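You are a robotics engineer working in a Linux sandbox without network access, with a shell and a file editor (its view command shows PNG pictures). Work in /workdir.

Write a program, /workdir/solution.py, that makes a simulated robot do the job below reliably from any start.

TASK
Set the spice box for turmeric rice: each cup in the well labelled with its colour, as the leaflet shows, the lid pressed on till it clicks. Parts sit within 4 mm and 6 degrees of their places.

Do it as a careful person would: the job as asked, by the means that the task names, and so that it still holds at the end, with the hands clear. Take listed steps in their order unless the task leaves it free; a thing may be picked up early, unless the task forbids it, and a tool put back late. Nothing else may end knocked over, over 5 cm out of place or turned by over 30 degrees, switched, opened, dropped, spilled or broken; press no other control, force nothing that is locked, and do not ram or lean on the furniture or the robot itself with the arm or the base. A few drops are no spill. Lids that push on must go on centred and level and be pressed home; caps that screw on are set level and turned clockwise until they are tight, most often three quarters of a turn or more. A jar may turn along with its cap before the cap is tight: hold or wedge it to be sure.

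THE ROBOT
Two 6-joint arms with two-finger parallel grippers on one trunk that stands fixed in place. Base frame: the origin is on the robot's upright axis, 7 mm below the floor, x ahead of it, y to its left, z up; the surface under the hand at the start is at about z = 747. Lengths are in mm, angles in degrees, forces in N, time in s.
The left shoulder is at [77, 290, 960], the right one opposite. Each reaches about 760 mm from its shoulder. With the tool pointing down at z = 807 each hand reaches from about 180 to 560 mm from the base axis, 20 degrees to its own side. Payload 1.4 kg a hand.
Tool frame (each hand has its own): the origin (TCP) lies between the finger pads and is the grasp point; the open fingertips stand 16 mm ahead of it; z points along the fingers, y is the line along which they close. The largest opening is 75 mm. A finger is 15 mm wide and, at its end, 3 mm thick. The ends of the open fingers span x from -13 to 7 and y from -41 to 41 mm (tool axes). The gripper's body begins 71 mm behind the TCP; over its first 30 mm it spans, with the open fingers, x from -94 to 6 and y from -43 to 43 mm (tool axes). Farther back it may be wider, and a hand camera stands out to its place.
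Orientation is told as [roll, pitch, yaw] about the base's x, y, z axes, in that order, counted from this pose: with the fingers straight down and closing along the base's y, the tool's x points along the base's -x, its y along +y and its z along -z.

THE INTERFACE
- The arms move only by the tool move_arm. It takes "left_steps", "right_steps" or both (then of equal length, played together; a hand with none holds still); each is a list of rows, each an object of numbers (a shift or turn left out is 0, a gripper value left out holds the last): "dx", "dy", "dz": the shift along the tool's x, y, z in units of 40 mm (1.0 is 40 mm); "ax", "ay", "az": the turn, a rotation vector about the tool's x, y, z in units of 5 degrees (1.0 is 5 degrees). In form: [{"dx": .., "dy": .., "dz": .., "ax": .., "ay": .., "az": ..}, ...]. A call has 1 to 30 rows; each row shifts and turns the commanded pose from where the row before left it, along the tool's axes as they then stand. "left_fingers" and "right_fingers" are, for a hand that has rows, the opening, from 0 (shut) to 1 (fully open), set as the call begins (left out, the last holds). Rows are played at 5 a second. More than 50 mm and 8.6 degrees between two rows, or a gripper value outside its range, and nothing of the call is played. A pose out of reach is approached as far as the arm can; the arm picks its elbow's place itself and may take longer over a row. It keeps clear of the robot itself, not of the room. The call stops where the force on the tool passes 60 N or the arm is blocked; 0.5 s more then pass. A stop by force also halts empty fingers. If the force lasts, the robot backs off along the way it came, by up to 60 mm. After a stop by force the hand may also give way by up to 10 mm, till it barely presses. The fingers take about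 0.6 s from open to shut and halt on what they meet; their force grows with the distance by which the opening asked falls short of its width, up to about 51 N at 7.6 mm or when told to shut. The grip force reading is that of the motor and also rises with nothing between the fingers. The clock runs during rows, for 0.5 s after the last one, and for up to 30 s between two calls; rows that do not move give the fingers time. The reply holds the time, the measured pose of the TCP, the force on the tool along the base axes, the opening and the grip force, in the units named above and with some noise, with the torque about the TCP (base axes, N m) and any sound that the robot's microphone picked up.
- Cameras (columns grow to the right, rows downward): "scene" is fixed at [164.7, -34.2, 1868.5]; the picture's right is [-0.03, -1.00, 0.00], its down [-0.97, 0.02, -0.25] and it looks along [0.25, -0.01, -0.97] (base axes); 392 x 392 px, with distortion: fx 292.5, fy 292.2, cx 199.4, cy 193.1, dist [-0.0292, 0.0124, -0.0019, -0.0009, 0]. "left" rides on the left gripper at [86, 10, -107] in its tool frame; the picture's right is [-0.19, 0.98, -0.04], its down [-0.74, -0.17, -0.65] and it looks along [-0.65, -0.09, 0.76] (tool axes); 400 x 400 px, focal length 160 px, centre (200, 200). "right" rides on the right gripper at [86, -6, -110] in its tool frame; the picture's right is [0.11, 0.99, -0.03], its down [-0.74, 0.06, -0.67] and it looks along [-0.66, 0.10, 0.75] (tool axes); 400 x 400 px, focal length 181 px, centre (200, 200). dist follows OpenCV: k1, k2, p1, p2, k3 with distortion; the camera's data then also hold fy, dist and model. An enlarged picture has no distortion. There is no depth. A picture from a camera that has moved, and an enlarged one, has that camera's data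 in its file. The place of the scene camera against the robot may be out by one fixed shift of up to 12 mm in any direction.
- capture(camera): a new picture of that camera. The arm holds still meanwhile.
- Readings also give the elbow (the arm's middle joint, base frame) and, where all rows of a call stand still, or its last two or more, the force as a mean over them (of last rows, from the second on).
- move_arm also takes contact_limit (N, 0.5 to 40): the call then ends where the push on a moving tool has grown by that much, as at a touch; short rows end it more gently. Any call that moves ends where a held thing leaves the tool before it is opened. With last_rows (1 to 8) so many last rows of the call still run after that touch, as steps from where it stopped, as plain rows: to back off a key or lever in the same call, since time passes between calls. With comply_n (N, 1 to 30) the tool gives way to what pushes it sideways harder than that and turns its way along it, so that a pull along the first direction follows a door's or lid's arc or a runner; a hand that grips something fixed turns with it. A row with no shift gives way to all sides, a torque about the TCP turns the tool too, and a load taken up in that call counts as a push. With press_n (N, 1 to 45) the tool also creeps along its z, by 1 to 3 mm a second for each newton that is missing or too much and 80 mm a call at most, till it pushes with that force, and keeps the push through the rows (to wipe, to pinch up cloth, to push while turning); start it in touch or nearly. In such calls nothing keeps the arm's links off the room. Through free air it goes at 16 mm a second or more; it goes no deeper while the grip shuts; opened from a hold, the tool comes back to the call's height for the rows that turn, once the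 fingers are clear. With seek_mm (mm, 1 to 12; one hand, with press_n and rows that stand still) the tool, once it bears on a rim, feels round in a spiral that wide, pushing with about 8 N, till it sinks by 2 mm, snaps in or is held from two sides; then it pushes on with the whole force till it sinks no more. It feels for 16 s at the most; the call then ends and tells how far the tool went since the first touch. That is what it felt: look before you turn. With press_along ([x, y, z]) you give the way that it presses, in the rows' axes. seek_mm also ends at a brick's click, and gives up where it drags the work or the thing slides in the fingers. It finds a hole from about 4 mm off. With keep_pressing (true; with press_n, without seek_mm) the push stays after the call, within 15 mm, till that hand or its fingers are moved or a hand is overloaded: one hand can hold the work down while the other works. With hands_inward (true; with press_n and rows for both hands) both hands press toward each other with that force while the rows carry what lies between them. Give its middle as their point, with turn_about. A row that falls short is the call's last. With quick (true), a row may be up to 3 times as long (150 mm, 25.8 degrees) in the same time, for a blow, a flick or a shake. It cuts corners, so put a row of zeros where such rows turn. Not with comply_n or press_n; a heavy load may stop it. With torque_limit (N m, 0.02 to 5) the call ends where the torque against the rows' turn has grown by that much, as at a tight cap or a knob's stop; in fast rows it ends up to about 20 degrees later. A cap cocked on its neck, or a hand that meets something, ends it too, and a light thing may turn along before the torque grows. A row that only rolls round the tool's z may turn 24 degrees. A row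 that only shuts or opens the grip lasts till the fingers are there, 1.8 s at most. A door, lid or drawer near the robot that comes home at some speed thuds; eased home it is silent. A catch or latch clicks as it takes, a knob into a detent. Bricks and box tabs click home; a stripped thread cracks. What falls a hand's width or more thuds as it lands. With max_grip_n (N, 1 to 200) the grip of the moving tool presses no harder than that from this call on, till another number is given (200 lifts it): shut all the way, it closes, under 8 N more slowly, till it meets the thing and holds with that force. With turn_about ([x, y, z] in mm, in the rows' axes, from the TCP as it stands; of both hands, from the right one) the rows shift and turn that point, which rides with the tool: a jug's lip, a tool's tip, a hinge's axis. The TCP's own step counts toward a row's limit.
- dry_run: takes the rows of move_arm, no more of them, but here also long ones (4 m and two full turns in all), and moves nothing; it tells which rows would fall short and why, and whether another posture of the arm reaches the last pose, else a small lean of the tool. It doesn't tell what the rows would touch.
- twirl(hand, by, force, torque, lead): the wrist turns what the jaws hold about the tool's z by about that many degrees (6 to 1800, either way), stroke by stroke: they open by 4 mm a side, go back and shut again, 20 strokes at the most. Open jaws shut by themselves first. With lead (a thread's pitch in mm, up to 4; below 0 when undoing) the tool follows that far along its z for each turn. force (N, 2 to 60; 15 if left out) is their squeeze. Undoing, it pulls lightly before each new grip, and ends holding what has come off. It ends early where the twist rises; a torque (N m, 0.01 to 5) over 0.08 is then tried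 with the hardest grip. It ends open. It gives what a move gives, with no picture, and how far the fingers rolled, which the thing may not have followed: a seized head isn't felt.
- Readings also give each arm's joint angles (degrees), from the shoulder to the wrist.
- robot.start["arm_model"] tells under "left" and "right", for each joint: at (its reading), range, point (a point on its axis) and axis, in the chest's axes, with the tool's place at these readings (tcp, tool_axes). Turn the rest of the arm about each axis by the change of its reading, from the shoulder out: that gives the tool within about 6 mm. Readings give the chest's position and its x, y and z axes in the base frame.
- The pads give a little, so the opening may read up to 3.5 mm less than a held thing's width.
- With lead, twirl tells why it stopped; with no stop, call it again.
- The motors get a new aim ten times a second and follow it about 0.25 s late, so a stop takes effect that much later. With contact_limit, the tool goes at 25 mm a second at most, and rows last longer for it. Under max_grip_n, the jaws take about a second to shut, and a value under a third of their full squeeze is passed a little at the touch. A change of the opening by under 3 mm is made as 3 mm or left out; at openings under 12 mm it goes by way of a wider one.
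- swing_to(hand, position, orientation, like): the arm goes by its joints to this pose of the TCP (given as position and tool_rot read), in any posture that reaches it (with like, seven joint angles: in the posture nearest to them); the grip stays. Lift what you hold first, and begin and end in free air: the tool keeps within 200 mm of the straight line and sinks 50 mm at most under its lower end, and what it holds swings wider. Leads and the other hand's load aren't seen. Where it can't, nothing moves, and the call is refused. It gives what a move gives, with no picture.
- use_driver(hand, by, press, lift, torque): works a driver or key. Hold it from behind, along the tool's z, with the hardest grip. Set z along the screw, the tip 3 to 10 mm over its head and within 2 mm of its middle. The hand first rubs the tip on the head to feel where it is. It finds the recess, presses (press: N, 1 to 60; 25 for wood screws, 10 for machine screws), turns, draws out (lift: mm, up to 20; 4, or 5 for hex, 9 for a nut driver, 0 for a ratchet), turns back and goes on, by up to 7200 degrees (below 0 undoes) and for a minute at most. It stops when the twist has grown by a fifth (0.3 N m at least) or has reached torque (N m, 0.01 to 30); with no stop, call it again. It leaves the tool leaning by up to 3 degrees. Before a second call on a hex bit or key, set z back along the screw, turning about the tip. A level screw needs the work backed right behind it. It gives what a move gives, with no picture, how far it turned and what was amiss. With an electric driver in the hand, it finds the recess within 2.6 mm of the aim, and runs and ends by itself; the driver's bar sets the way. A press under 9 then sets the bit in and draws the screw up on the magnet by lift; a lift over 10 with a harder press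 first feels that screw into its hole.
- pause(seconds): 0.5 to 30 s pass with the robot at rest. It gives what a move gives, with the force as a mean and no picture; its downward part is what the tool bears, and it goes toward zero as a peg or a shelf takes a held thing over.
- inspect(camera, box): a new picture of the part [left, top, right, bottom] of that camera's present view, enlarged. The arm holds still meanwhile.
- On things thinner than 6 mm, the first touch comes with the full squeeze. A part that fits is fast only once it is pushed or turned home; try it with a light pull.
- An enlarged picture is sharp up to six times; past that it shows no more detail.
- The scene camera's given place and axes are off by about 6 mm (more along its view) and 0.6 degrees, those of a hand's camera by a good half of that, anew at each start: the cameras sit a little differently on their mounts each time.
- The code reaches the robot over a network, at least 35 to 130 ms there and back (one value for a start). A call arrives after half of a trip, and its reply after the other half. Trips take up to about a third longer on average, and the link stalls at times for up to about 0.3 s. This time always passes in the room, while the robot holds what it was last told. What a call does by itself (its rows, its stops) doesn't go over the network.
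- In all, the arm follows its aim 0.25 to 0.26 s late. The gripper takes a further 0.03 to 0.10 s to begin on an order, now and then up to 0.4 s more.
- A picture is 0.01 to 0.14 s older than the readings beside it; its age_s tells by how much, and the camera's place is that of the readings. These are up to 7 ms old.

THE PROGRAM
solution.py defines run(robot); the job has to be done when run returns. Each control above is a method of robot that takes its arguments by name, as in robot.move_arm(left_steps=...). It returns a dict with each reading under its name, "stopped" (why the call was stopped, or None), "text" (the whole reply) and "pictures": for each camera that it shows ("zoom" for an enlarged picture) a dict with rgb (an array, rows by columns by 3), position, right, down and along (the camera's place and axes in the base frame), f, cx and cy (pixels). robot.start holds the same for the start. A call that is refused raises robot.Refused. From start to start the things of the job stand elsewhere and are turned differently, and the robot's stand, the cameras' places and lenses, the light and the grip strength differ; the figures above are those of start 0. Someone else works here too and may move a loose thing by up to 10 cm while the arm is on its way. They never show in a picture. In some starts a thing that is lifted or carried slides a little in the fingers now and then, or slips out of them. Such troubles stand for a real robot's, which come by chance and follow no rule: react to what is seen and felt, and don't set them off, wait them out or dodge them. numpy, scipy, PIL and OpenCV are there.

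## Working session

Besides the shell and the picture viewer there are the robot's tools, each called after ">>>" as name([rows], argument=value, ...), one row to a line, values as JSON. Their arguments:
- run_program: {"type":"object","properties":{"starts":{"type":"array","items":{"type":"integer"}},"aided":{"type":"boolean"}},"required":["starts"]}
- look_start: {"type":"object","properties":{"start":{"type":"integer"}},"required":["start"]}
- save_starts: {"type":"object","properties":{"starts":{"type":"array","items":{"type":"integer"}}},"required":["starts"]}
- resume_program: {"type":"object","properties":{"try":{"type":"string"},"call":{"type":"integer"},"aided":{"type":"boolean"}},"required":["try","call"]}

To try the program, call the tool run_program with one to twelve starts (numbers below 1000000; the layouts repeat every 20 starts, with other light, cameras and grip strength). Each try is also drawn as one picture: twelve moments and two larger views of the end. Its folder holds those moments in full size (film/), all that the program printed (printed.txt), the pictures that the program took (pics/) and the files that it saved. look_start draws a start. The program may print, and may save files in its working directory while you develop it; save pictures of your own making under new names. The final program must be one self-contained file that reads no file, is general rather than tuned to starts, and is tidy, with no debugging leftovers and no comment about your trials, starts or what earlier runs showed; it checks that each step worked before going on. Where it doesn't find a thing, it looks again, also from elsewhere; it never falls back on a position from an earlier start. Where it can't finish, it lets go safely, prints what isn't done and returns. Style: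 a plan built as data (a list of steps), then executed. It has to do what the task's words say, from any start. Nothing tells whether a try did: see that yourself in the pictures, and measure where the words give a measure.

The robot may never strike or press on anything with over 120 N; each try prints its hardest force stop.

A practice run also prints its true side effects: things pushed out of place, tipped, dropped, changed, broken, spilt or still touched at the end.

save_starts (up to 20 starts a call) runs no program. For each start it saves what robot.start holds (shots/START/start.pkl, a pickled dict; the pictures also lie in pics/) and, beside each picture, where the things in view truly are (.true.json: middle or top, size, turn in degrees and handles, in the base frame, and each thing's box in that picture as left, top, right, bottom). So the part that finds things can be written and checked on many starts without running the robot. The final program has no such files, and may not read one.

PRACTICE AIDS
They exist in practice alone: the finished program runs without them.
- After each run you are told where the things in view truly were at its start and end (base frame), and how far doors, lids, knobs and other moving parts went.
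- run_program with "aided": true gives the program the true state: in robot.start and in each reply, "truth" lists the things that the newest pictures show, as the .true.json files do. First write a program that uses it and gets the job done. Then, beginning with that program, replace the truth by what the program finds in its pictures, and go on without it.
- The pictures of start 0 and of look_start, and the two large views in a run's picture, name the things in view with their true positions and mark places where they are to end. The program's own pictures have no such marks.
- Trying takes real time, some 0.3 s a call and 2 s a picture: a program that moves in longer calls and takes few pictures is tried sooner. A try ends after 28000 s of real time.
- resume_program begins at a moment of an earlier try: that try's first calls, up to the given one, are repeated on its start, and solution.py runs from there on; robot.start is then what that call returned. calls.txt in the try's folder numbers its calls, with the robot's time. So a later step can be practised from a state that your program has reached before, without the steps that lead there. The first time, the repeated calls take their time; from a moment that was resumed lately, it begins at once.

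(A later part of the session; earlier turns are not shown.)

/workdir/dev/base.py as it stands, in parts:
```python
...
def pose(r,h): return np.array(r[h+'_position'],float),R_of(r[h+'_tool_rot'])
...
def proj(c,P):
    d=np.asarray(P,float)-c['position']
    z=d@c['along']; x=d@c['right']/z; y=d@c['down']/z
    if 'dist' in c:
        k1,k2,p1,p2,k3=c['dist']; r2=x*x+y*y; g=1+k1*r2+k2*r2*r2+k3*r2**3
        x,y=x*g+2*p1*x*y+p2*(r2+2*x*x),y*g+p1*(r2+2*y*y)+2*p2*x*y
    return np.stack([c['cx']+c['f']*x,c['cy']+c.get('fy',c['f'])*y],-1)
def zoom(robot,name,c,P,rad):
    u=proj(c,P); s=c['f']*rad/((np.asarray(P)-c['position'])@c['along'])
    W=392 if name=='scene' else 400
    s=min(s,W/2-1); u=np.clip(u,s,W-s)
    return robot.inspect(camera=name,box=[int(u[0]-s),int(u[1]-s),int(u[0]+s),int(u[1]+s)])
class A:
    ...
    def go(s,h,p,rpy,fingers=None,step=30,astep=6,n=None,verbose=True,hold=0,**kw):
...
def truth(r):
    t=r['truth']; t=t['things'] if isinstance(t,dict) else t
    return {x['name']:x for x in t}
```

View /workdir/pics/m.png

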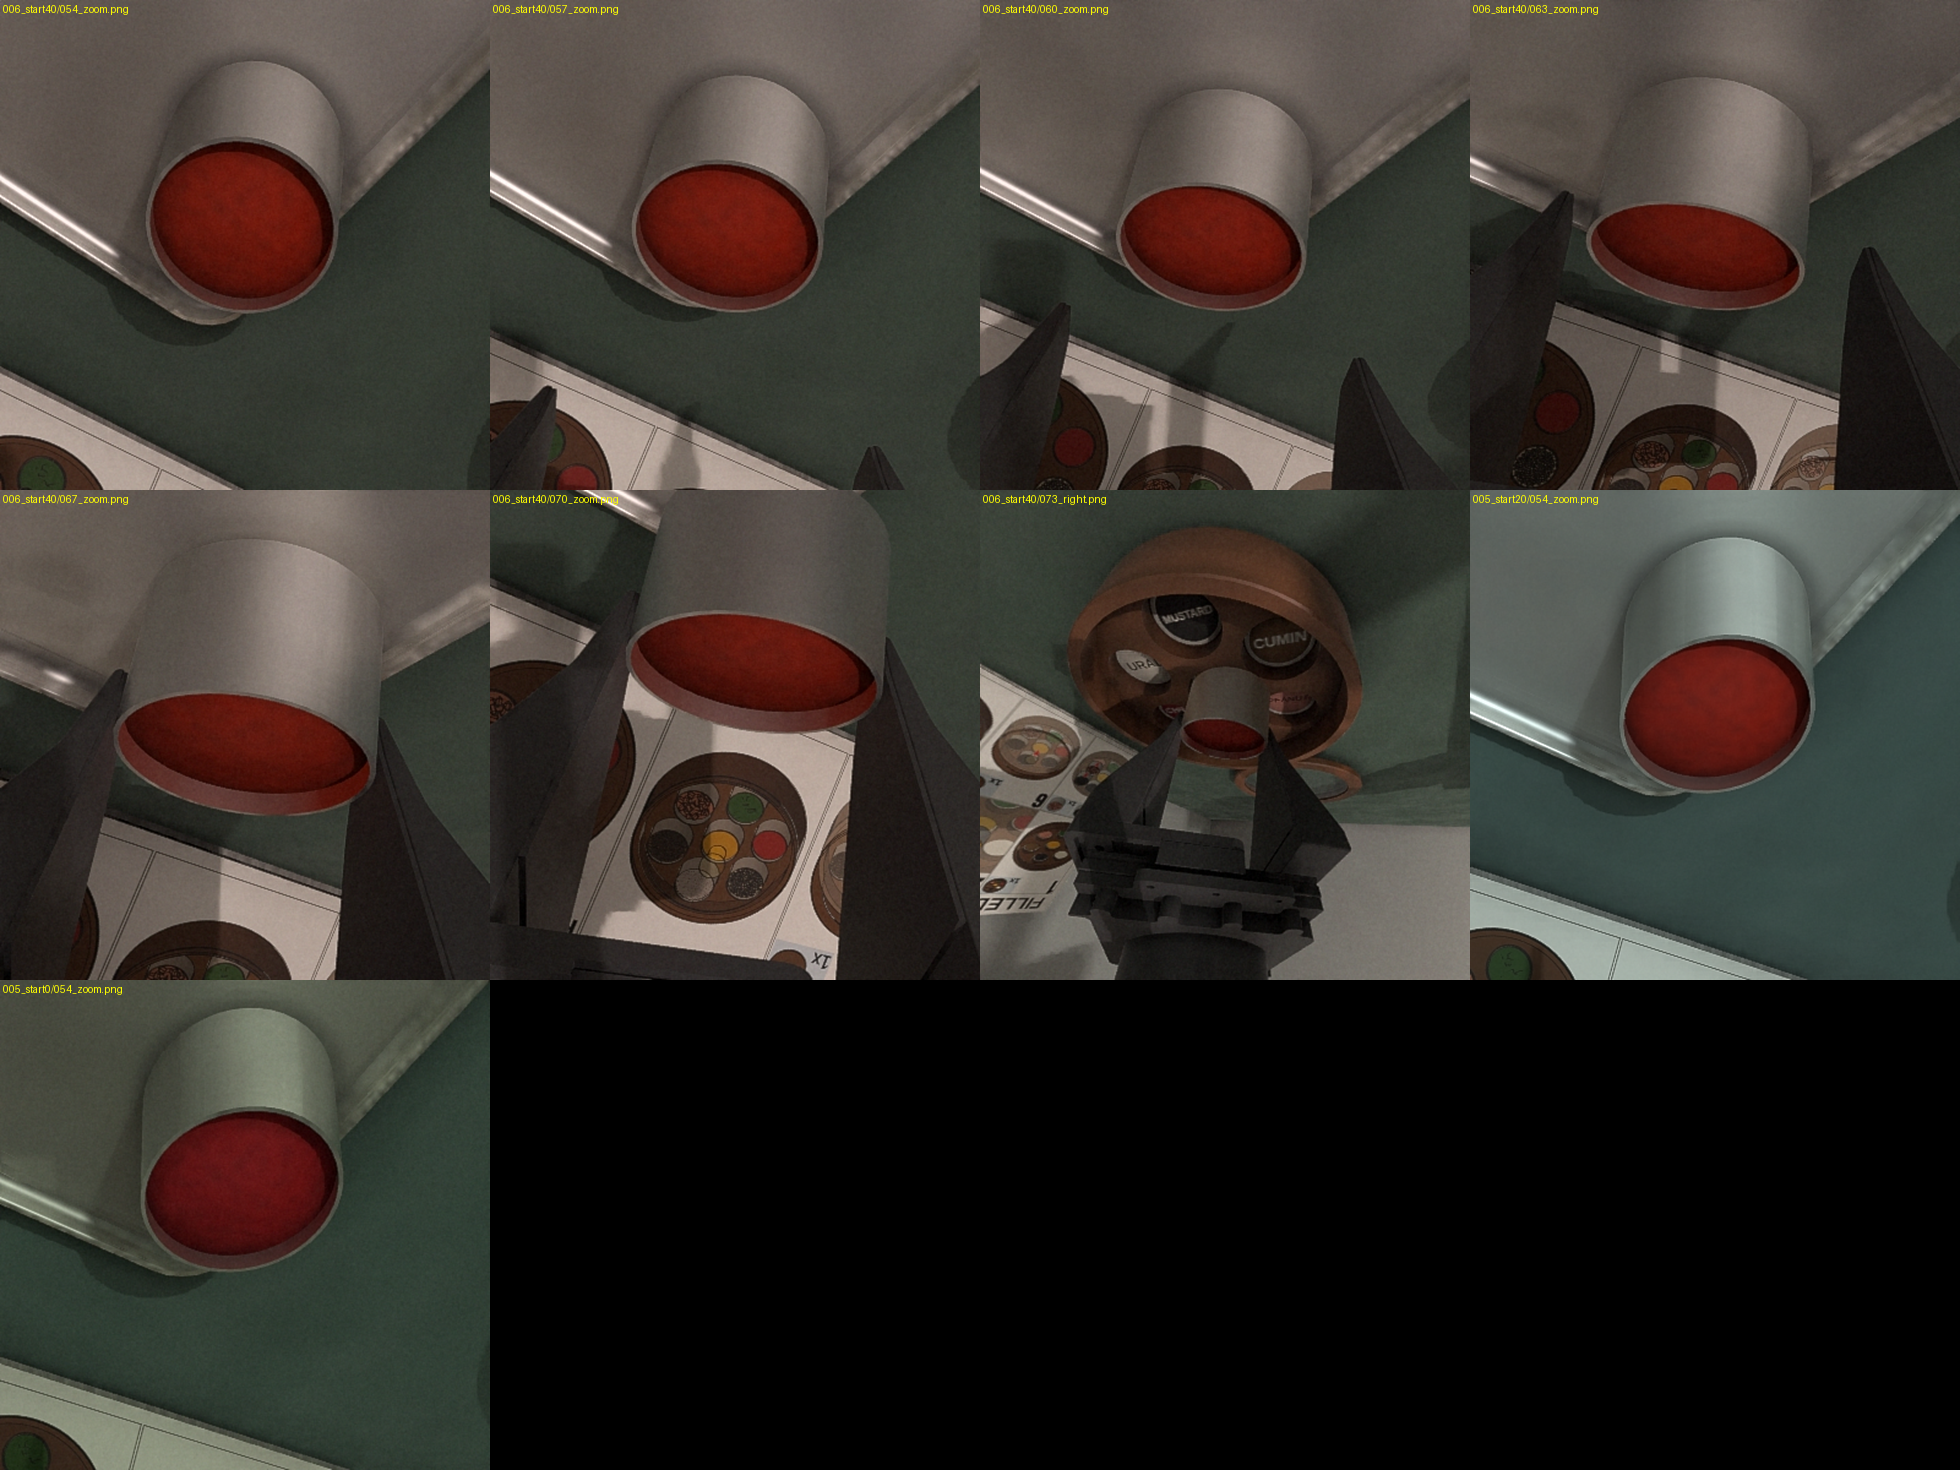

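```bash
cd /workdir/dev; cat > cal1.py <<'E'
from base import *
from scipy.optimize import least_squares
import sys
WOOD=np.array([1.,-1,0])*1.5; BLUE=np.array([0,.3,.7]); ANY=np.zeros(3)
def circle(c,r,n,pol,a0=0,a1=2*np.pi):
    t=a0+(a1-a0)*(np.arange(n)+.5)/n; o=np.stack([np.cos(t),np.sin(t),0*t],1)
    return np.hstack([np.asarray(c)+r*o,o,np.tile(pol,(n,1))])
names='rin pitch deck rwell floor rlab rwhite ztop_o zbot'.split()
G0=np.array([104,69.4,26,27.2,13,22.4,24.6,53,1.])
def model(g):
    rin,pitch,deck,rw,fl,rl,rwh,zo,zb=g
    o=[circle([0,0,zo],112,120,-WOOD),circle([0,0,zb],112,120,-WOOD),circle([0,0,54.4],rin,120,ANY)]
    W=[]
    for i in range(7):
        a=np.radians(30+60*i);w=(i<6)*pitch*np.array([np.cos(a),np.sin(a)]);W.append(w)
        o+=[circle([*w,deck],rw,30,ANY),circle([*w,fl],rl,30,BLUE),circle([*w,fl],rwh,30,-BLUE)]
    return o,W
def visible(g,C):
    o,W=model(g); v=[]
    def at(P,z): return P[:,:2]+(C[:2]-P[:,:2])*((z-P[:,2])/(C[2]-P[:,2]))[:,None]
    face=lambda e:((C-e[:,:3])*e[:,3:6]).sum(1)>0
    v=[~face(o[0]),face(o[1]),np.ones(120,bool)]
    for i in range(7):
        for k in range(3):
            P=o[3+3*i+k][:,:3]; ok=np.linalg.norm(at(P,54.4),axis=1)<g[0]-1.5
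            if k: ok&=np.linalg.norm(at(P,g[2])-W[i],axis=1)<g[3]-(3 if k==1 else 1)
            v.append(ok)
    return np.concatenate(v)
def gmask(e):
    h=e['h'];p,R=pose(e['read'],h);w=e['read'][h+'_width']/2;c=e['cam'];m=np.zeros((400,400),np.uint8)
    for s in(1,-1):
        V=np.array([[8,w-1,18],[-10,w-1,18],[8,w+4,18],[-10,w+4,18],[8,w-1,-71],[-85,w-1,-71],[8,w+38,-71],[-85,w+38,-71]])*[1,s,1]
        cv2.fillConvexPoly(m,cv2.convexHull(proj(c,p+V@R.T).astype(np.int32)),1)
    V=np.array([[x,y,z] for x in(8,-94) for y in(-50,50) for z in(-68,-150)])
    cv2.fillConvexPoly(m,cv2.convexHull(proj(c,p+V@R.T).astype(np.int32)),1)
    return m
def samp(I,q): return cv2.remap(I,(q[...,0]-.5).astype(np.float32),(q[...,1]-.5).astype(np.float32),cv2.INTER_CUBIC,borderMode=cv2.BORDER_REPLICATE)
def resp(g,pol):
    s=(g*pol[:,None]).sum(-1); return np.where(np.abs(pol).sum(1)[:,None]>0,s,np.linalg.norm(g,axis=-1)*.6)
class V:
    def __init__(s,e,T):
        s.e=e;s.c=e['cam'];s.m=gmask(e);s.L=cv2.GaussianBlur(np.log(s.c['rgb'].astype(np.float32)+12),(0,0),.7)
        b=T['spice box'];s.B=np.array([*b['centre'][:2],b['foot_top_z'][0]]);s.RB=Rot.from_euler('z',b['yaw'],degrees=True).as_matrix();s.k=b['size'][0]/224
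        s.x=np.zeros(6)
    def cam(s,x):
        Q=Rot.from_rotvec(np.radians(x[3:])).as_matrix();c=dict(s.c);c['position']=c['position']+x[:3]
        for k in('right','down','along'): c[k]=Q@c[k]
        return c
    def pr(s,x,P): return proj(s.cam(x),s.B+s.k*P@s.RB.T)
    def prep(s,g):
        E=np.vstack(model(g)[0]);C=s.RB.T@(s.cam(s.x)['position']-s.B)/s.k
        u=s.pr(s.x,E[:,:3]);t=s.pr(s.x,E[:,:3]+.1*np.cross([0,0,1],E[:,3:6]))-u;n=np.stack([t[:,1],-t[:,0]],1);n/=np.linalg.norm(n,axis=1)[:,None]
        n*=np.sign(((s.pr(s.x,E[:,:3]+.1*E[:,3:6])-u)*n).sum(1))[:,None]
        ok=visible(g,C)&(u>3).all(1)&(u<397).all(1); ui=np.clip(u,0,399).astype(int); ok&=s.m[ui[:,1],ui[:,0]]==0
        return np.where(ok)[0],u[ok],n[ok],E[ok,6:]
    def coarse(s,g):
        i,u,n,pol=s.prep(g);L=cv2.GaussianBlur(s.L,(0,0),1.5)
        sh=np.mgrid[-24:25:2,-24:25:2].reshape(2,-1).T;q=u[:,None]+sh
        r=resp(samp(L,q+n[:,None]*1.5)-samp(L,q-n[:,None]*1.5),pol);d=sh[np.clip(r,0,.3).sum(0).argmax()]
        s.x[3:]+=np.degrees(-d[0]*s.c['down']+d[1]*s.c['right'])/s.c['f']*.85
    def match(s,g,sig):
        i,u,n,pol=s.prep(g);w=2.5*sig+1;t=np.arange(-w,w+.01,.5)
        v=samp(s.L,u[:,None]+n[:,None]*t[None,:,None]);r=resp(v[:,2:]-v[:,:-2],pol);t=t[1:-1]
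        pk=(r[:,1:-1]>=r[:,2:])&(r[:,1:-1]>r[:,:-2]);sc=pk*np.minimum(r[:,1:-1],.15)*np.exp(-t[1:-1]**2/2/sig**2)
        j=sc.argmax(1)+1;k=np.arange(len(j));a,b,c=r[k,j-1],r[k,j],r[k,j+1];o=t[j]+.25*(a-c)/np.minimum(a-2*b+c,-1e-6)
        wt=np.clip(b/.1,0,1)*(sc.max(1)>.01);s.M=(i,u+n*np.clip(o,-w,w)[:,None],n,wt)
    def res(s,x,P):
        i,e,n,w=s.M;return ((s.pr(x,P[i])-e)*n).sum(1)*w
    def fit(s,g,sigs):
        P=np.vstack(model(g)[0])[:,:3]
        for sig in sigs:
            s.match(g,sig);s.x=least_squares(lambda x:np.r_[s.res(x,P),x/[20,20,20,10,10,10]],s.x,loss='cauchy',f_scale=sig/2,max_nfev=8).x
        return np.median(np.abs(s.res(s.x,P))[s.M[3]>.7])
if __name__=='__main__':
    Vs=[];g=G0.copy()
    for run in ['005_start0','005_start20','006_start40']:
        d=pickle.load(open(f'../runs/{run}/data.pkl','rb'))
        for e in d['log'][:21]:
            v=V(e,d['T']);v.run=run;v.coarse(g);v.coarse(g);v.q=v.fit(g,[6,4,4,3,3,2,2,1.5,1]);Vs.append(v)
    for it in range(4):
        H=0;b=0
        for v in Vs:
            if v.q>.45: continue
            f=lambda y:v.res(y[:6],np.vstack(model(y[6:])[0])[:,:3]);y=np.r_[v.x,g];r=f(y);J=np.stack([(f(y+1e-3*e)-r)/1e-3 for e in np.eye(len(y))],1);w=1/(1+(r/.5)**2)
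            A=J.T@(J*w[:,None]);c=J.T@(w*r);K=A[6:,:6]@np.linalg.inv(A[:6,:6]);H=H+A[6:,6:]-K@A[:6,6:];b=b+c[6:]-K@c[:6]
        g=g-1.4*np.linalg.solve(H,b);print(dict(zip(names,g.round(2).tolist())))
        for v in Vs: v.q=v.fit(g,[1.5,1])
    for v in Vs:
        p,R=pose(v.e['read'],v.e['h']);Q=Rot.from_rotvec(np.radians(v.x[3:])).as_matrix();pc=v.c['position']
        v.tcp=pc+v.x[:3]+Q@(p-pc)-p
        if v.run!='005_start20': print(v.run[4:],v.e['h'],v.e['tag'],'%.2f'%v.q,'tcp',v.tcp.round(1),'rot',v.x[3:].round(1),'rot_tool',(R.T@v.x[3:]).round(1))
    pickle.dump([(v.run,v.e['h'],v.e['read'],{k:w for k,w in v.c.items() if k!='rgb'},v.x,v.q) for v in Vs],open('cal1.pkl','wb'))
    ims=[]
    for v in [Vs[i] for i in(29,35)]:
        im=cv2.resize(v.c['rgb'],None,fx=2.5,fy=2.5,interpolation=cv2.INTER_CUBIC);im=(255*(im/255.)**.55).astype(np.uint8)
        for u in v.prep(g)[1]: cv2.circle(im,(int(u[0]*2.5),int(u[1]*2.5)),1,(0,255,255),-1)
        for ct in cv2.findContours(v.m,0,1)[0]: cv2.polylines(im,[(ct*2.5).astype(np.int32)],1,(255,0,0))
        ims.append(im)
    cv2.imwrite('../pics/m.png',np.hstack(ims)[...,::-1])
E
python3 cal1.py
```

```text
{'rin': 103.29, 'pitch': 69.12, 'deck': 27.21, 'rwell': 27.07, 'floor': 12.97, 'rlab': 21.85, 'rwhite': 25.99, 'ztop_o': 53.49, 'zbot': 3.87}
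{'rin': 103.32, 'pitch': 69.11, 'deck': 27.19, 'rwell': 27.04, 'floor': 12.9, 'rlab': 21.95, 'rwhite': 25.85, 'ztop_o': 53.51, 'zbot': 3.8}
{'rin': 103.32, 'pitch': 69.1, 'deck': 27.19, 'rwell': 27.03, 'floor': 12.93, 'rlab': 21.94, 'rwhite': 25.83, 'ztop_o': 53.51, 'zbot': 3.8}
{'rin': 103.32, 'pitch': 69.1, 'deck': 27.19, 'rwell': 27.03, 'floor': 12.93, 'rlab': 21.94, 'rwhite': 25.83, 'ztop_o': 53.53, 'zbot': 3.8}
start0 left (-20, 0, 90, 130) 0.16 tcp [ 1.8  0.1 -1.7] rot [-0.7 -0.1 -2. ] rot_tool [ 0.2 -0.3  2.1]
start0 left (-20, 0, 90, 70) 0.13 tcp [ 1.7  0.5 -2.8] rot [-0.6 -0.3 -1.9] rot_tool [ 0.1 -0.5  2. ]
start0 left (0, 0, 90, 70) 0.14 tcp [ 0.9  2.8 -1.4] rot [ 0.1  0.1 -2.1] rot_tool [0.2 0.1 2.1]
start0 left (0, 0, 20, 60) 0.14 tcp [ 0.6  1.7 -1.5] rot [ 0.1  0.1 -2.3] rot_tool [0.3 0.1 2.3]
start0 left (20, 0, 20, 60) 0.14 tcp [ 1.   3.5 -1.3] rot [ 0.9  0.1 -2.2] rot_tool [0.3 0.3 2.3]
start0 left (30, 0, 0, 60) 0.16 tcp [ 0.5  3.3 -1. ] rot [ 1.3 -0.  -2.1] rot_tool [0.3 0.3 2.4]
start0 left (20, 0, 20, 60) 0.15 tcp [ 0.7  2.8 -1.1] rot [ 0.9  0.  -2.3] rot_tool [0.3 0.2 2.5]
start0 left (20, 45, 20, 60) 0.16 tcp [-1.4  3.8 -1.9] rot [ 0.5  0.6 -2.1] rot_tool [0.3 0.5 2.2]
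start0 left (20, 90, 20, 60) 0.16 tcp [-2.9  2.6 -2.1] rot [-0.1  0.8 -1.9] rot_tool [0.  0.6 2. ]
start0 left (0, 90, 20, 60) 0.16 tcp [-3.8  0.7 -1.5] rot [-0.1 -0.2 -2.3] rot_tool [0.2 0.4 2.3]
start0 left (0, 0, 20, 60) 0.15 tcp [ 1.3  3.2 -1.9] rot [ 0.   0.1 -2.1] rot_tool [0.3 0.1 2.1]
start0 left (0, -80, 20, 60) 0.15 tcp [ 2.5 -1.1 -2. ] rot [ 0.3 -0.1 -2.1] rot_tool [-0.   0.   2.1]
start0 left (20, -80, 20, 60) 0.16 tcp [ 1.2 -2.7 -0.4] rot [ 0.5 -1.  -2.2] rot_tool [-0.1  0.3  2.4]
start0 left (20, -40, 20, 60) 0.14 tcp [ 2.1  1.7 -1. ] rot [ 0.9 -0.5 -2.1] rot_tool [0.1 0.2 2.3]
start0 left (20, 0, -50, 60) 0.16 tcp [ 0.7  3.5 -1.1] rot [ 0.8 -0.  -2.2] rot_tool [0.4 0.1 2.3]
start0 right (-10, 0, 170, 130) 0.24 tcp [ -1.5  16.5 -12.7] rot [ 2.2 -3.3  0.9] rot_tool [ 0.6 -4.  -0.8]
start0 right (0, 0, 130, 70) 0.26 tcp [-1.4 17.2 -8.8] rot [ 2.  -3.3  0.9] rot_tool [ 0.5 -3.8 -0.9]
start0 right (20, 0, 60, 60) 0.19 tcp [ 0.5 17.8 -0.9] rot [ 1.6 -3.1  0.7] rot_tool [ 0.4 -3.4 -0.9]
start0 right (30, 0, 0, 60) 0.18 tcp [-0.7 18.2  3.2] rot [ 1.5 -3.1  0.8] rot_tool [ 0.3 -3.3 -1.1]
start0 right (20, 30, 60, 60) 0.22 tcp [-4.8 19.4 -1.2] rot [ 1.1 -3.5  1. ] rot_tool [ 2.3 -2.3 -1.9]
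start0 right (20, -30, 60, 60) 0.17 tcp [ 3.  15.4 -1.4] rot [ 2.1 -3.   0.9] rot_tool [-1.8 -3.3 -0.3]
start40 left (0, 0, 20, 150) 0.25 tcp [-2.6  1.3 -4.8] rot [-0.4 -0.3 -2.7] rot_tool [ 0.3 -0.4  2.7]
start40 left (-10, 0, 50, 90) 0.24 tcp [-1.6  2.6 -4.5] rot [-0.9 -0.2 -2.6] rot_tool [ 0.3 -0.6  2.7]
start40 left (0, 0, 50, 70) 0.23 tcp [-2.   3.9 -5.1] rot [-0.4 -0.  -2.5] rot_tool [ 0.4 -0.2  2.5]
start40 left (0, 0, 20, 60) 0.20 tcp [-2.  3. -5.] rot [-0.4 -0.1 -2.6] rot_tool [ 0.3 -0.3  2.6]
start40 left (20, 0, 20, 60) 0.23 tcp [-1.5  4.3 -5.2] rot [ 0.6 -0.2 -2.6] rot_tool [0.3 0.1 2.6]
start40 left (30, 0, 0, 60) 0.25 tcp [-1.4  3.7 -4.9] rot [ 1.2 -0.3 -2.5] rot_tool [0.2 0.2 2.7]
start40 left (20, 0, 20, 60) 0.21 tcp [-1.6  4.2 -4.8] rot [ 0.6 -0.3 -2.6] rot_tool [ 0.3 -0.   2.7]
start40 left (20, 45, 20, 60) 0.23 tcp [-3.3  2.1 -5.2] rot [ 0.3  0.5 -2.5] rot_tool [0.4 0.4 2.5]
start40 left (20, 90, 20, 60) 0.21 tcp [-2.6 -1.  -5.9] rot [-0.2  0.8 -2.1] rot_tool [0.1 0.5 2.2]
start40 left (0, 90, 20, 60) 0.21 tcp [-3.1 -2.3 -4.5] rot [-0.4 -0.1 -2.4] rot_tool [0.3 0.4 2.4]
start40 left (0, 0, 20, 60) 0.23 tcp [-1.3  3.9 -4.7] rot [-0.4 -0.2 -2.4] rot_tool [ 0.4 -0.3  2.4]
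start40 left (0, -80, 20, 60) 0.21 tcp [ 2.9  2.9 -5. ] rot [-0.1 -0.4 -2.4] rot_tool [-0.4  0.   2.4]
start40 left (20, -80, 20, 60) 0.22 tcp [ 1.9  0.3 -5. ] rot [ 0.1 -1.4 -2.6] rot_tool [-0.4  0.4  2.9]
start40 left (20, -40, 20, 60) 0.25 tcp [ 0.8  3.8 -4.5] rot [ 0.5 -1.  -2.4] rot_tool [-0.3 -0.   2.7]
start40 left (20, 0, -50, 60) 0.19 tcp [-1.1  4.4 -5.4] rot [ 0.7 -0.1 -2.5] rot_tool [0.3 0.2 2.6]
start40 right (10, 0, 100, 150) 0.20 tcp [ 2.  10.5 -4. ] rot [ 1.8 -3.4  0.6] rot_tool [ 0.9 -3.7 -0.8]
start40 right (0, 0, 130, 70) 0.18 tcp [-4.2  9.7 -1.8] rot [ 2.1 -3.9  1. ] rot_tool [ 1.2 -4.2 -1. ]
start40 right (20, 0, 60, 60) 0.16 tcp [-4.8  9.4  1.6] rot [ 1.6 -3.5  0.7] rot_tool [ 1.  -3.6 -1.1]
start40 right (30, 0, 0, 60) 0.20 tcp [-5.9  8.4  3.9] rot [ 1.5 -3.5  0.5] rot_tool [ 0.9 -3.6 -1.1]
start40 right (20, 30, 60, 60) 0.18 tcp [-5.5  9.9  0.7] rot [ 1.4 -3.9  0.7] rot_tool [ 2.9 -2.4 -1.8]
start40 right (20, -30, 60, 60) 0.17 tcp [-6.3 10.   0.8] rot [ 1.8 -3.3  0.6] rot_tool [-1.  -3.6 -0.3]
```

View /workdir/pics/m.png

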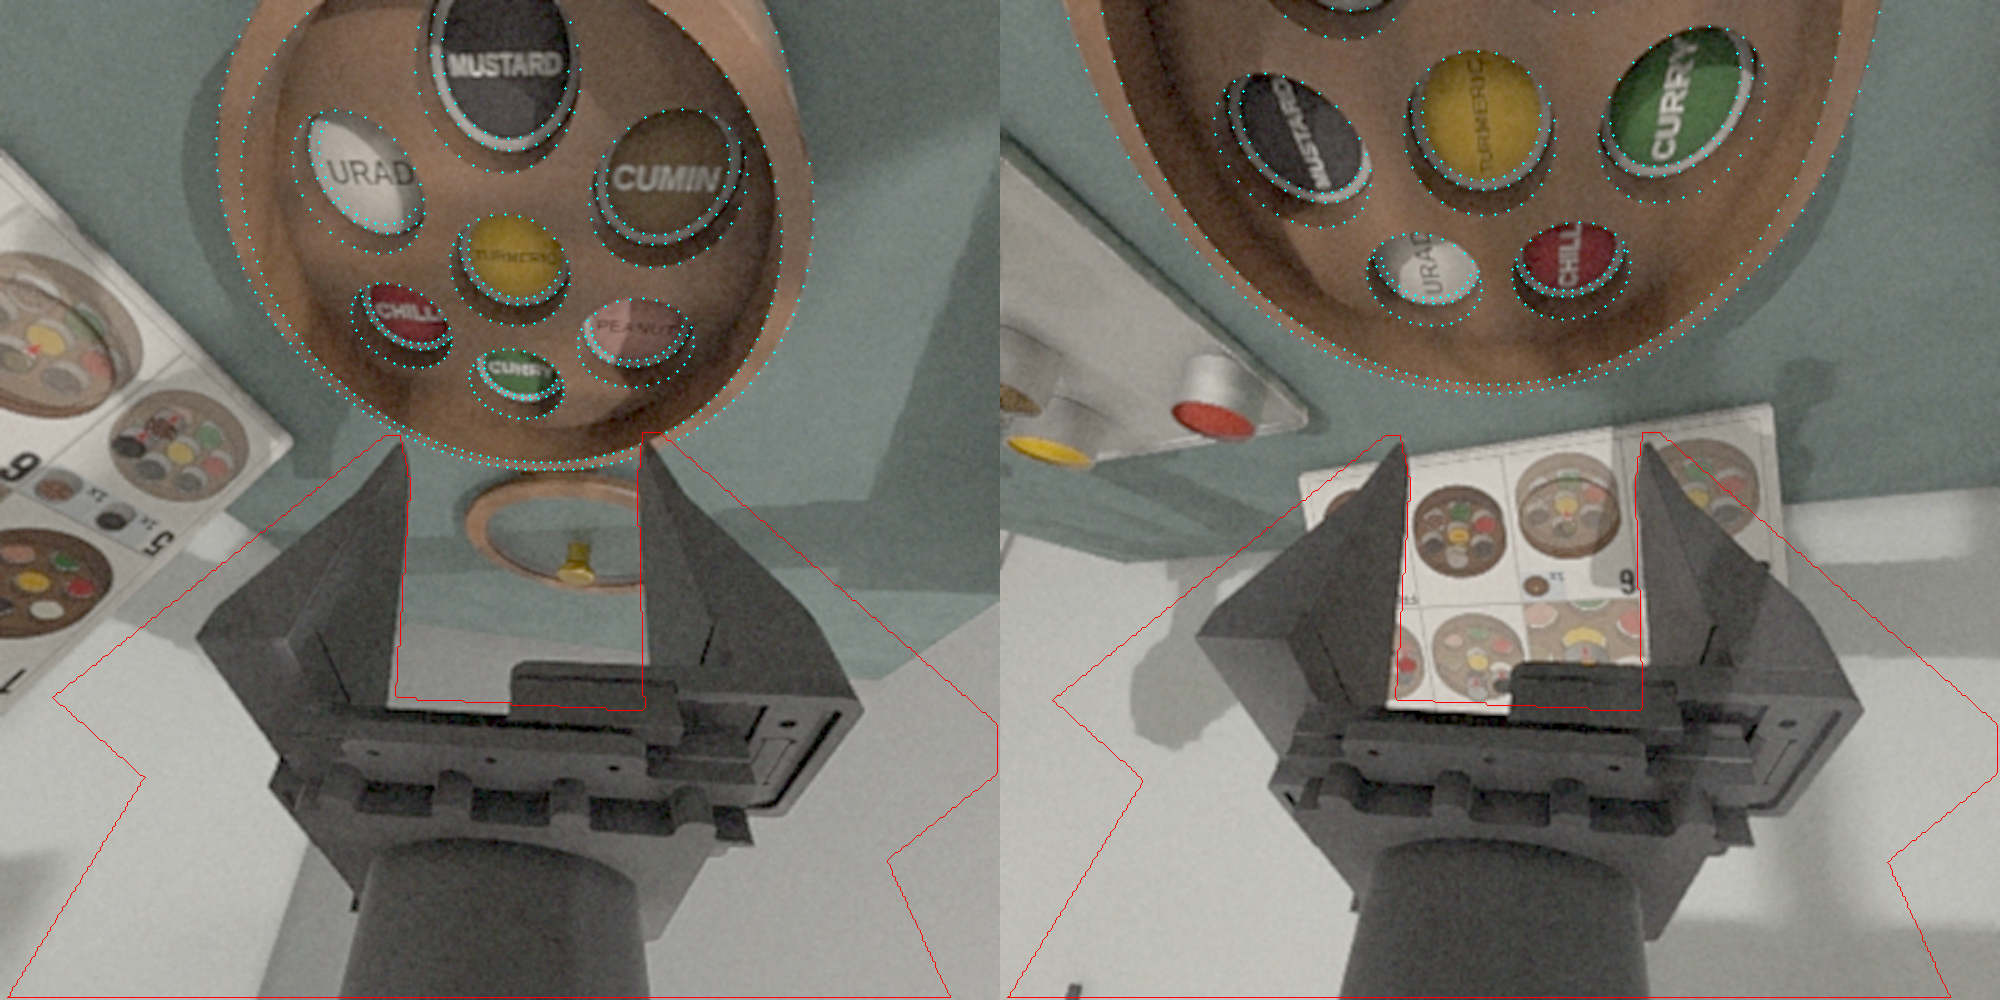

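```bash
cd /workdir/dev; cat > leaf.py <<'E'
from base import *
import json
ims=[]
for s in range(20):
    d=pickle.load(open(f'../shots/{s}/start.pkl','rb'));c=d['pictures']['scene']
    T={x['name']:x for k in('scene','left','right') for x in json.load(open(f'../shots/{s}/pics/000_{k}.true.json'))['things']}
    b=T['spice box'];z0=b['foot_top_z'][0]
    v,y=np.mgrid[420:0:-1.4,340:-340:-1.4]
    P=np.stack([730+v*.5,b['centre'][1]-30+y,z0+v*.866],-1);u=proj(c,P).astype(np.float32)
    im=cv2.remap(c['rgb'],u[...,0]-.5,u[...,1]-.5,cv2.INTER_CUBIC);im=np.clip(im*230./np.percentile(im,97),0,255).astype(np.uint8);ims.append(im)
cv2.imwrite('../pics/m.png',np.vstack([np.hstack(ims[i:i+4]) for i in range(0,20,4)])[...,::-1])
E
python3 leaf.py
cat > e4.py <<'E'
def run(robot):
    a=A(robot); T=truth(robot.start); log=[]
    def snap(h,tag,P=None,rad=None):
        r=robot.capture(camera=h); c=r['pictures'][h]
        e=dict(tag=tag,h=h,cam=c,read={k:v for k,v in a.r.items() if k.startswith(h)},T=truth(r))
        if P is not None: e['zoom']=zoom(robot,h,c,P,rad)['pictures']['zoom']
        log.append(e); return e['T']
    def tr(n):
        t=truth(a.r).get(n); print('     ',n,t and (t['centre'],t['tilt'],t['yaw'],t['foot_top_z']),[l for l in a.r['text'].split('\n') if not l.startswith(('left_','right_','chest','left joints'))]); return t
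    B=np.array(T['spice box']['centre']); top=T['spice box']['foot_top_z'][1]
    L=np.array(T['spice box lid']['centre']); lt=T['spice box lid']['foot_top_z'][1]
    h='left';o=[0,-15,10]
    a.go(h,[L[0]-30,L[1],lt+100],o,hold=1);snap(h,'lid')
    a.go(h,[L[0],L[1],lt+40],o,hold=1);snap(h,'lid',[L[0],L[1],lt-15],40)
    a.go(h,[L[0],L[1],lt-14],o,hold=1,step=8);snap(h,'lid',[L[0],L[1],lt-15],40)
    a.go(h,[L[0],L[1],lt-14],o,fingers=0,max_grip_n=200);print(a.r['left_grip_force']);snap(h,'grip',[L[0],L[1],lt-15],40);tr('spice box lid')
    a.go(h,[L[0],L[1],lt+90],o,hold=1,step=8);snap(h,'lift');t=tr('spice box lid')
    o=[0,-15,-20]
    p=np.array([B[0],B[1],lt+90])
    a.go(h,p,o,hold=1,step=15);snap(h,'over');t=tr('spice box lid')
    a.go('right',[380,-100,880],[0,-30,60]);snap('right','side',B+[0,0,50],140)
    for dz in(-10,-8,0):
        p[:2]+=B[:2]-t['centre'][:2];p[2]+=dz
        a.go(h,p,o,hold=1,step=15);snap(h,'over');t=tr('spice box lid')
    for dz in(-10,-10,-10):
        p[2]+=dz
        a.go(h,p,o,hold=1,step=5);snap(h,'down');t=tr('spice box lid')
    snap('right','side',B+[0,0,30],140)
    for f in(10,20,30,42):
        a.go(h,p,o,hold=12,press_n=f);snap(h,'press');t=tr('spice box lid');tr('spice box')
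    snap('right','side',B+[0,0,30],140)
    a.cmd[h]=pose(a.r,h)
    a.go(h,p,o,hold=1,fingers=1)
    a.go(h,p+[0,0,80],o,hold=1);snap(h,'done');t=tr('spice box lid')
    pickle.dump(dict(log=log,T=T),open('data.pkl','wb'))
E
cat base.py e4.py > ../solution.py
```

```text
(no output)
```

View /workdir/pics/m.png

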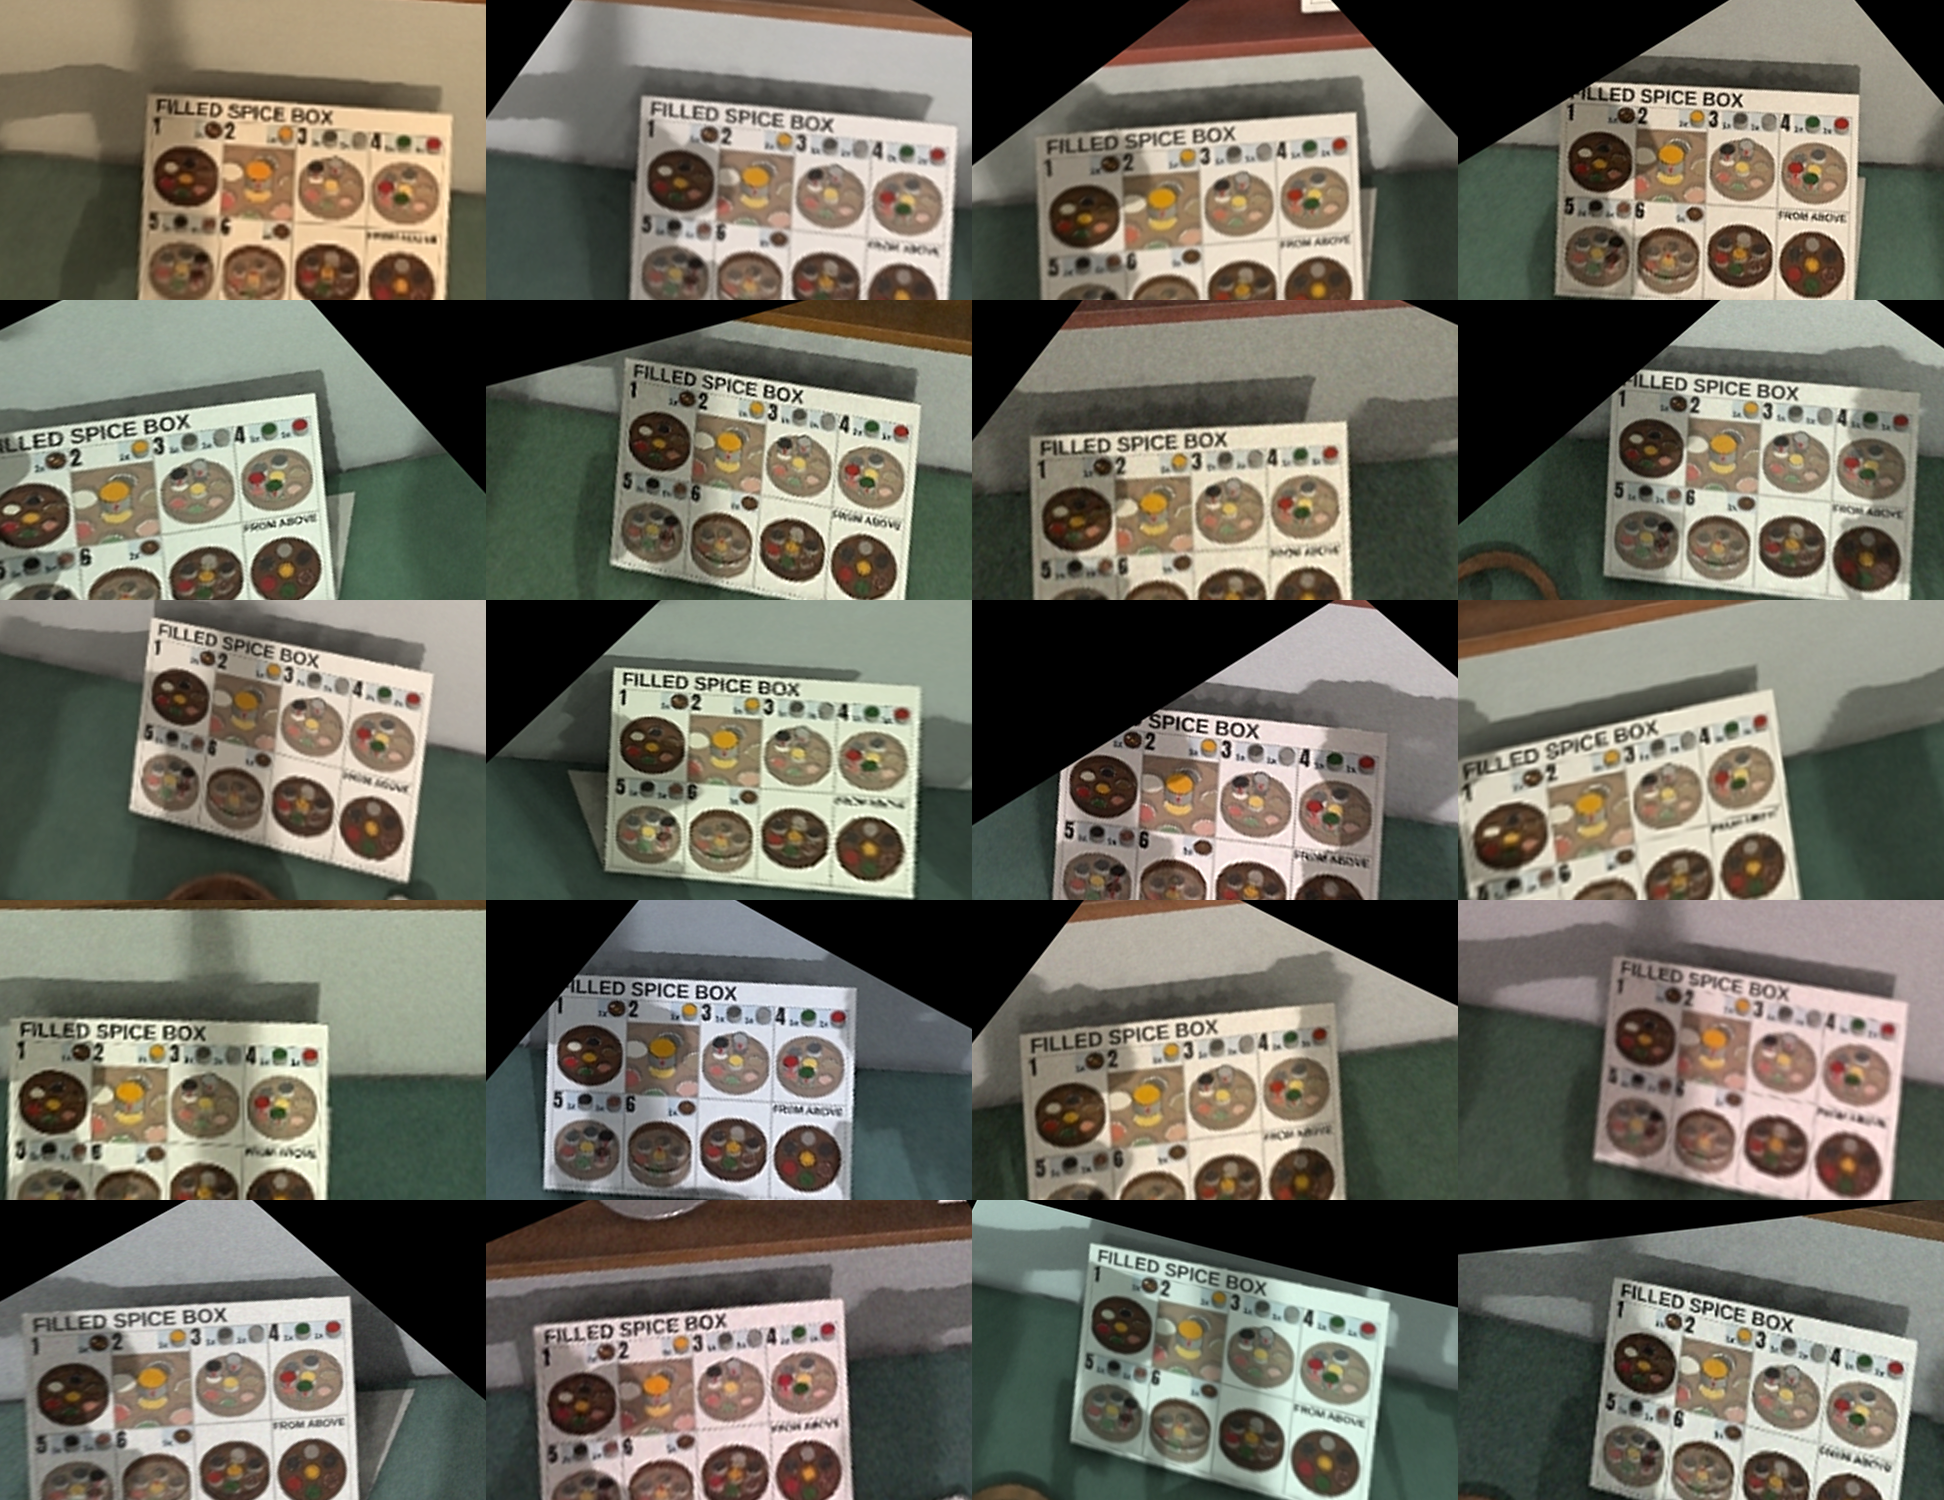

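>>> run_program(starts=[40], aided=true)

```text
start 40: the program ran to its end; ended at 44 s after 45 calls; force stops 0; side effects: spice lid is still touched; picture: runs/007_start40/film.png
truly, at the start (base frame, mm): spice box middle [470.0, 100.0, 774.0], turned 162.0 degrees; turmeric cup middle [536.0, -291.0, 770.0], turned -16.0 degrees; mustard seed cup middle [372.0, -305.0, 770.0], turned -117.0 degrees; urad dal cup middle [399.0, -150.0, 770.0], turned 58.0 degrees; chilli powder cup middle [552.0, -134.0, 770.0], turned -146.0 degrees; curry leaf cup middle [465.0, -303.0, 770.0], turned 169.0 degrees; peanut cup middle [408.0, -223.0, 770.0], turned 163.0 degrees; cumin cup middle [478.0, -238.0, 770.0], turned 161.0 degrees; spice box lid middle [512.0, 390.0, 771.0], turned 80.0 degrees; napkin middle [453.0, -525.0, 770.0], its own corners [[456.0, -507.0, 748.0], [431.0, -623.0, 755.0], [466.0, -644.0, 748.0], [543.0, -418.0, 748.0]], 30% lying open; spice cup tray middle [474.0, -224.0, 753.0], turned -97.0 degrees
truly, at the end (base frame, mm): spice box middle [470.0, 100.0, 774.0], turned 162.0 degrees; turmeric cup middle [536.0, -291.0, 770.0], turned -16.0 degrees; mustard seed cup middle [372.0, -305.0, 770.0], turned -117.0 degrees; urad dal cup middle [399.0, -150.0, 770.0], turned 58.0 degrees; chilli powder cup middle [552.0, -134.0, 770.0], turned -146.0 degrees; curry leaf cup middle [465.0, -303.0, 770.0], turned 169.0 degrees; peanut cup middle [408.0, -223.0, 770.0], turned 163.0 degrees; cumin cup middle [478.0, -238.0, 770.0], turned 161.0 degrees; spice box lid middle [470.0, 100.0, 819.0], turned 51.0 degrees; spice cup tray middle [474.0, -224.0, 753.0], turned -97.0 degrees; spice box leaflet middle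 [804.0, -2.0, 880.0], turned -95.0 degrees
[ -4.3   5.3 -10.1] [0.  1.6 0.2] F [7.0, -4.5, -2.4] w 32.2 q [26.2, 42.7, 0.0, 75.8, 48.2, 91.5, 6.2] None real 1.0
      spice box lid ([469.0, 100.0, 832.0], 2, 51.0, [804.0, 860.0]) ['time: 25.0']
t 26.3 left cmd [473.  93. 846.] [  0 -15 -20] err [-4.8  3.5 -8.6] [0.  1.4 0. ] F [8.1, -3.3, -2.8] w 32.2 q [26.5, 43.2, 0.0, 77.0, 46.4, 91.6, 6.3] None real 1.1
      spice box lid ([469.0, 100.0, 823.0], 2, 51.0, [795.0, 851.0]) ['time: 26.3']
t 27.5 left cmd [473.  93. 836.] [  0 -15 -20] err [-3.6  4.3 -1.5] [-0.1  1.2  0.2] F [-3.4, 1.7, 0.9] w 32.2 q [26.3, 43.3, 0.0, 77.4, 45.5, 91.4, 6.3] None real 1.3
      spice box lid ([470.0, 99.0, 821.0], 1, 51.0, [794.0, 848.0]) ['time: 27.5']
t 30.9 left cmd [473.  93. 836.] [  0 -15 -20] err [-3.7  3.1 -4. ] [-0.7  1.4  0.3] F [-5.4, 3.7, 7.0] w 32.2 q [26.2, 43.7, 0.0, 77.4, 45.3, 90.9, 6.3] None real 3.7
      spice box lid ([470.0, 99.0, 820.0], 0, 51.0, [795.0, 845.0]) ['time: 30.9']
      spice box ([470.0, 100.0, 774.0], 0, 162.0, [747.0, 801.0]) ['time: 30.9']
t 34.2 left cmd [473.  93. 836.] [  0 -15 -20] err [-4.   3.7 -6.4] [-0.5  2.4  0.4] F [-8.0, 4.1, 17.2] w 32.0 q [26.1, 44.8, 0.0, 76.0, 46.7, 90.9, 6.3] None real 3.8
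      spice box lid ([470.0, 100.0, 819.0], 0, 51.0, [795.0, 842.0]) ['time: 34.2', 'heard: snap']
      spice box ([470.0, 100.0, 774.0], 0, 162.0, [747.0, 801.0]) ['time: 34.2', 'heard: snap']
t 37.4 left cmd [473.  93. 836.] [  0 -15 -20] err [-3.6  3.5 -7.7] [-0.4  3.6  0.3] F [-13.1, 6.6, 26.1] w 32.0 q [26.1, 46.2, 0.0, 73.8, 48.7, 90.9, 6.3] None real 3.6
      spice box lid ([470.0, 100.0, 819.0], 0, 51.0, [795.0, 842.0]) ['time: 37.4']
      spice box ([470.0, 100.0, 774.0], 0, 162.0, [747.0, 801.0]) ['time: 37.4']
t 40.7 left cmd [473.  93. 836.] [  0 -15 -20] err [ -4.3   3.9 -13.5] [-0.1  6.1  0.3] F [-14.8, 7.9, 36.2] w 32.0 q [26.2, 49.0, 0.0, 70.0, 52.1, 90.9, 6.4] None real 3.6
      spice box lid ([470.0, 100.0, 819.0], 0, 51.0, [795.0, 842.0]) ['time: 40.7']
      spice box ([470.0, 100.0, 774.0], 0, 162.0, [747.0, 801.0]) ['time: 40.7']
t 42.1 left cmd [473.  93. 836.] [  0 -15 -20] err [ -3.1  -9.3 -15.3] [-0.3  0.1 -1.1] F [-11.0, 2.4, 32.7] w 74.3 q [27.7, 44.8, 0.0, 78.1, 42.2, 91.4, 6.4] None real 1.2
t 43.5 left cmd [473.  93. 916.] [  0 -15 -20] err [ -1.7  -9.7 -86.6] [-0.4 -0.8 -0.5] F [3.4, -4.8, 6.2] w 74.6 q [27.7, 43.5, 0.0, 78.4, 42.3, 91.5, 6.9] None real 1.4
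      spice box lid ([470.0, 100.0, 819.0], 0, 51.0, [795.0, 842.0]) ['time: 43.5']
```

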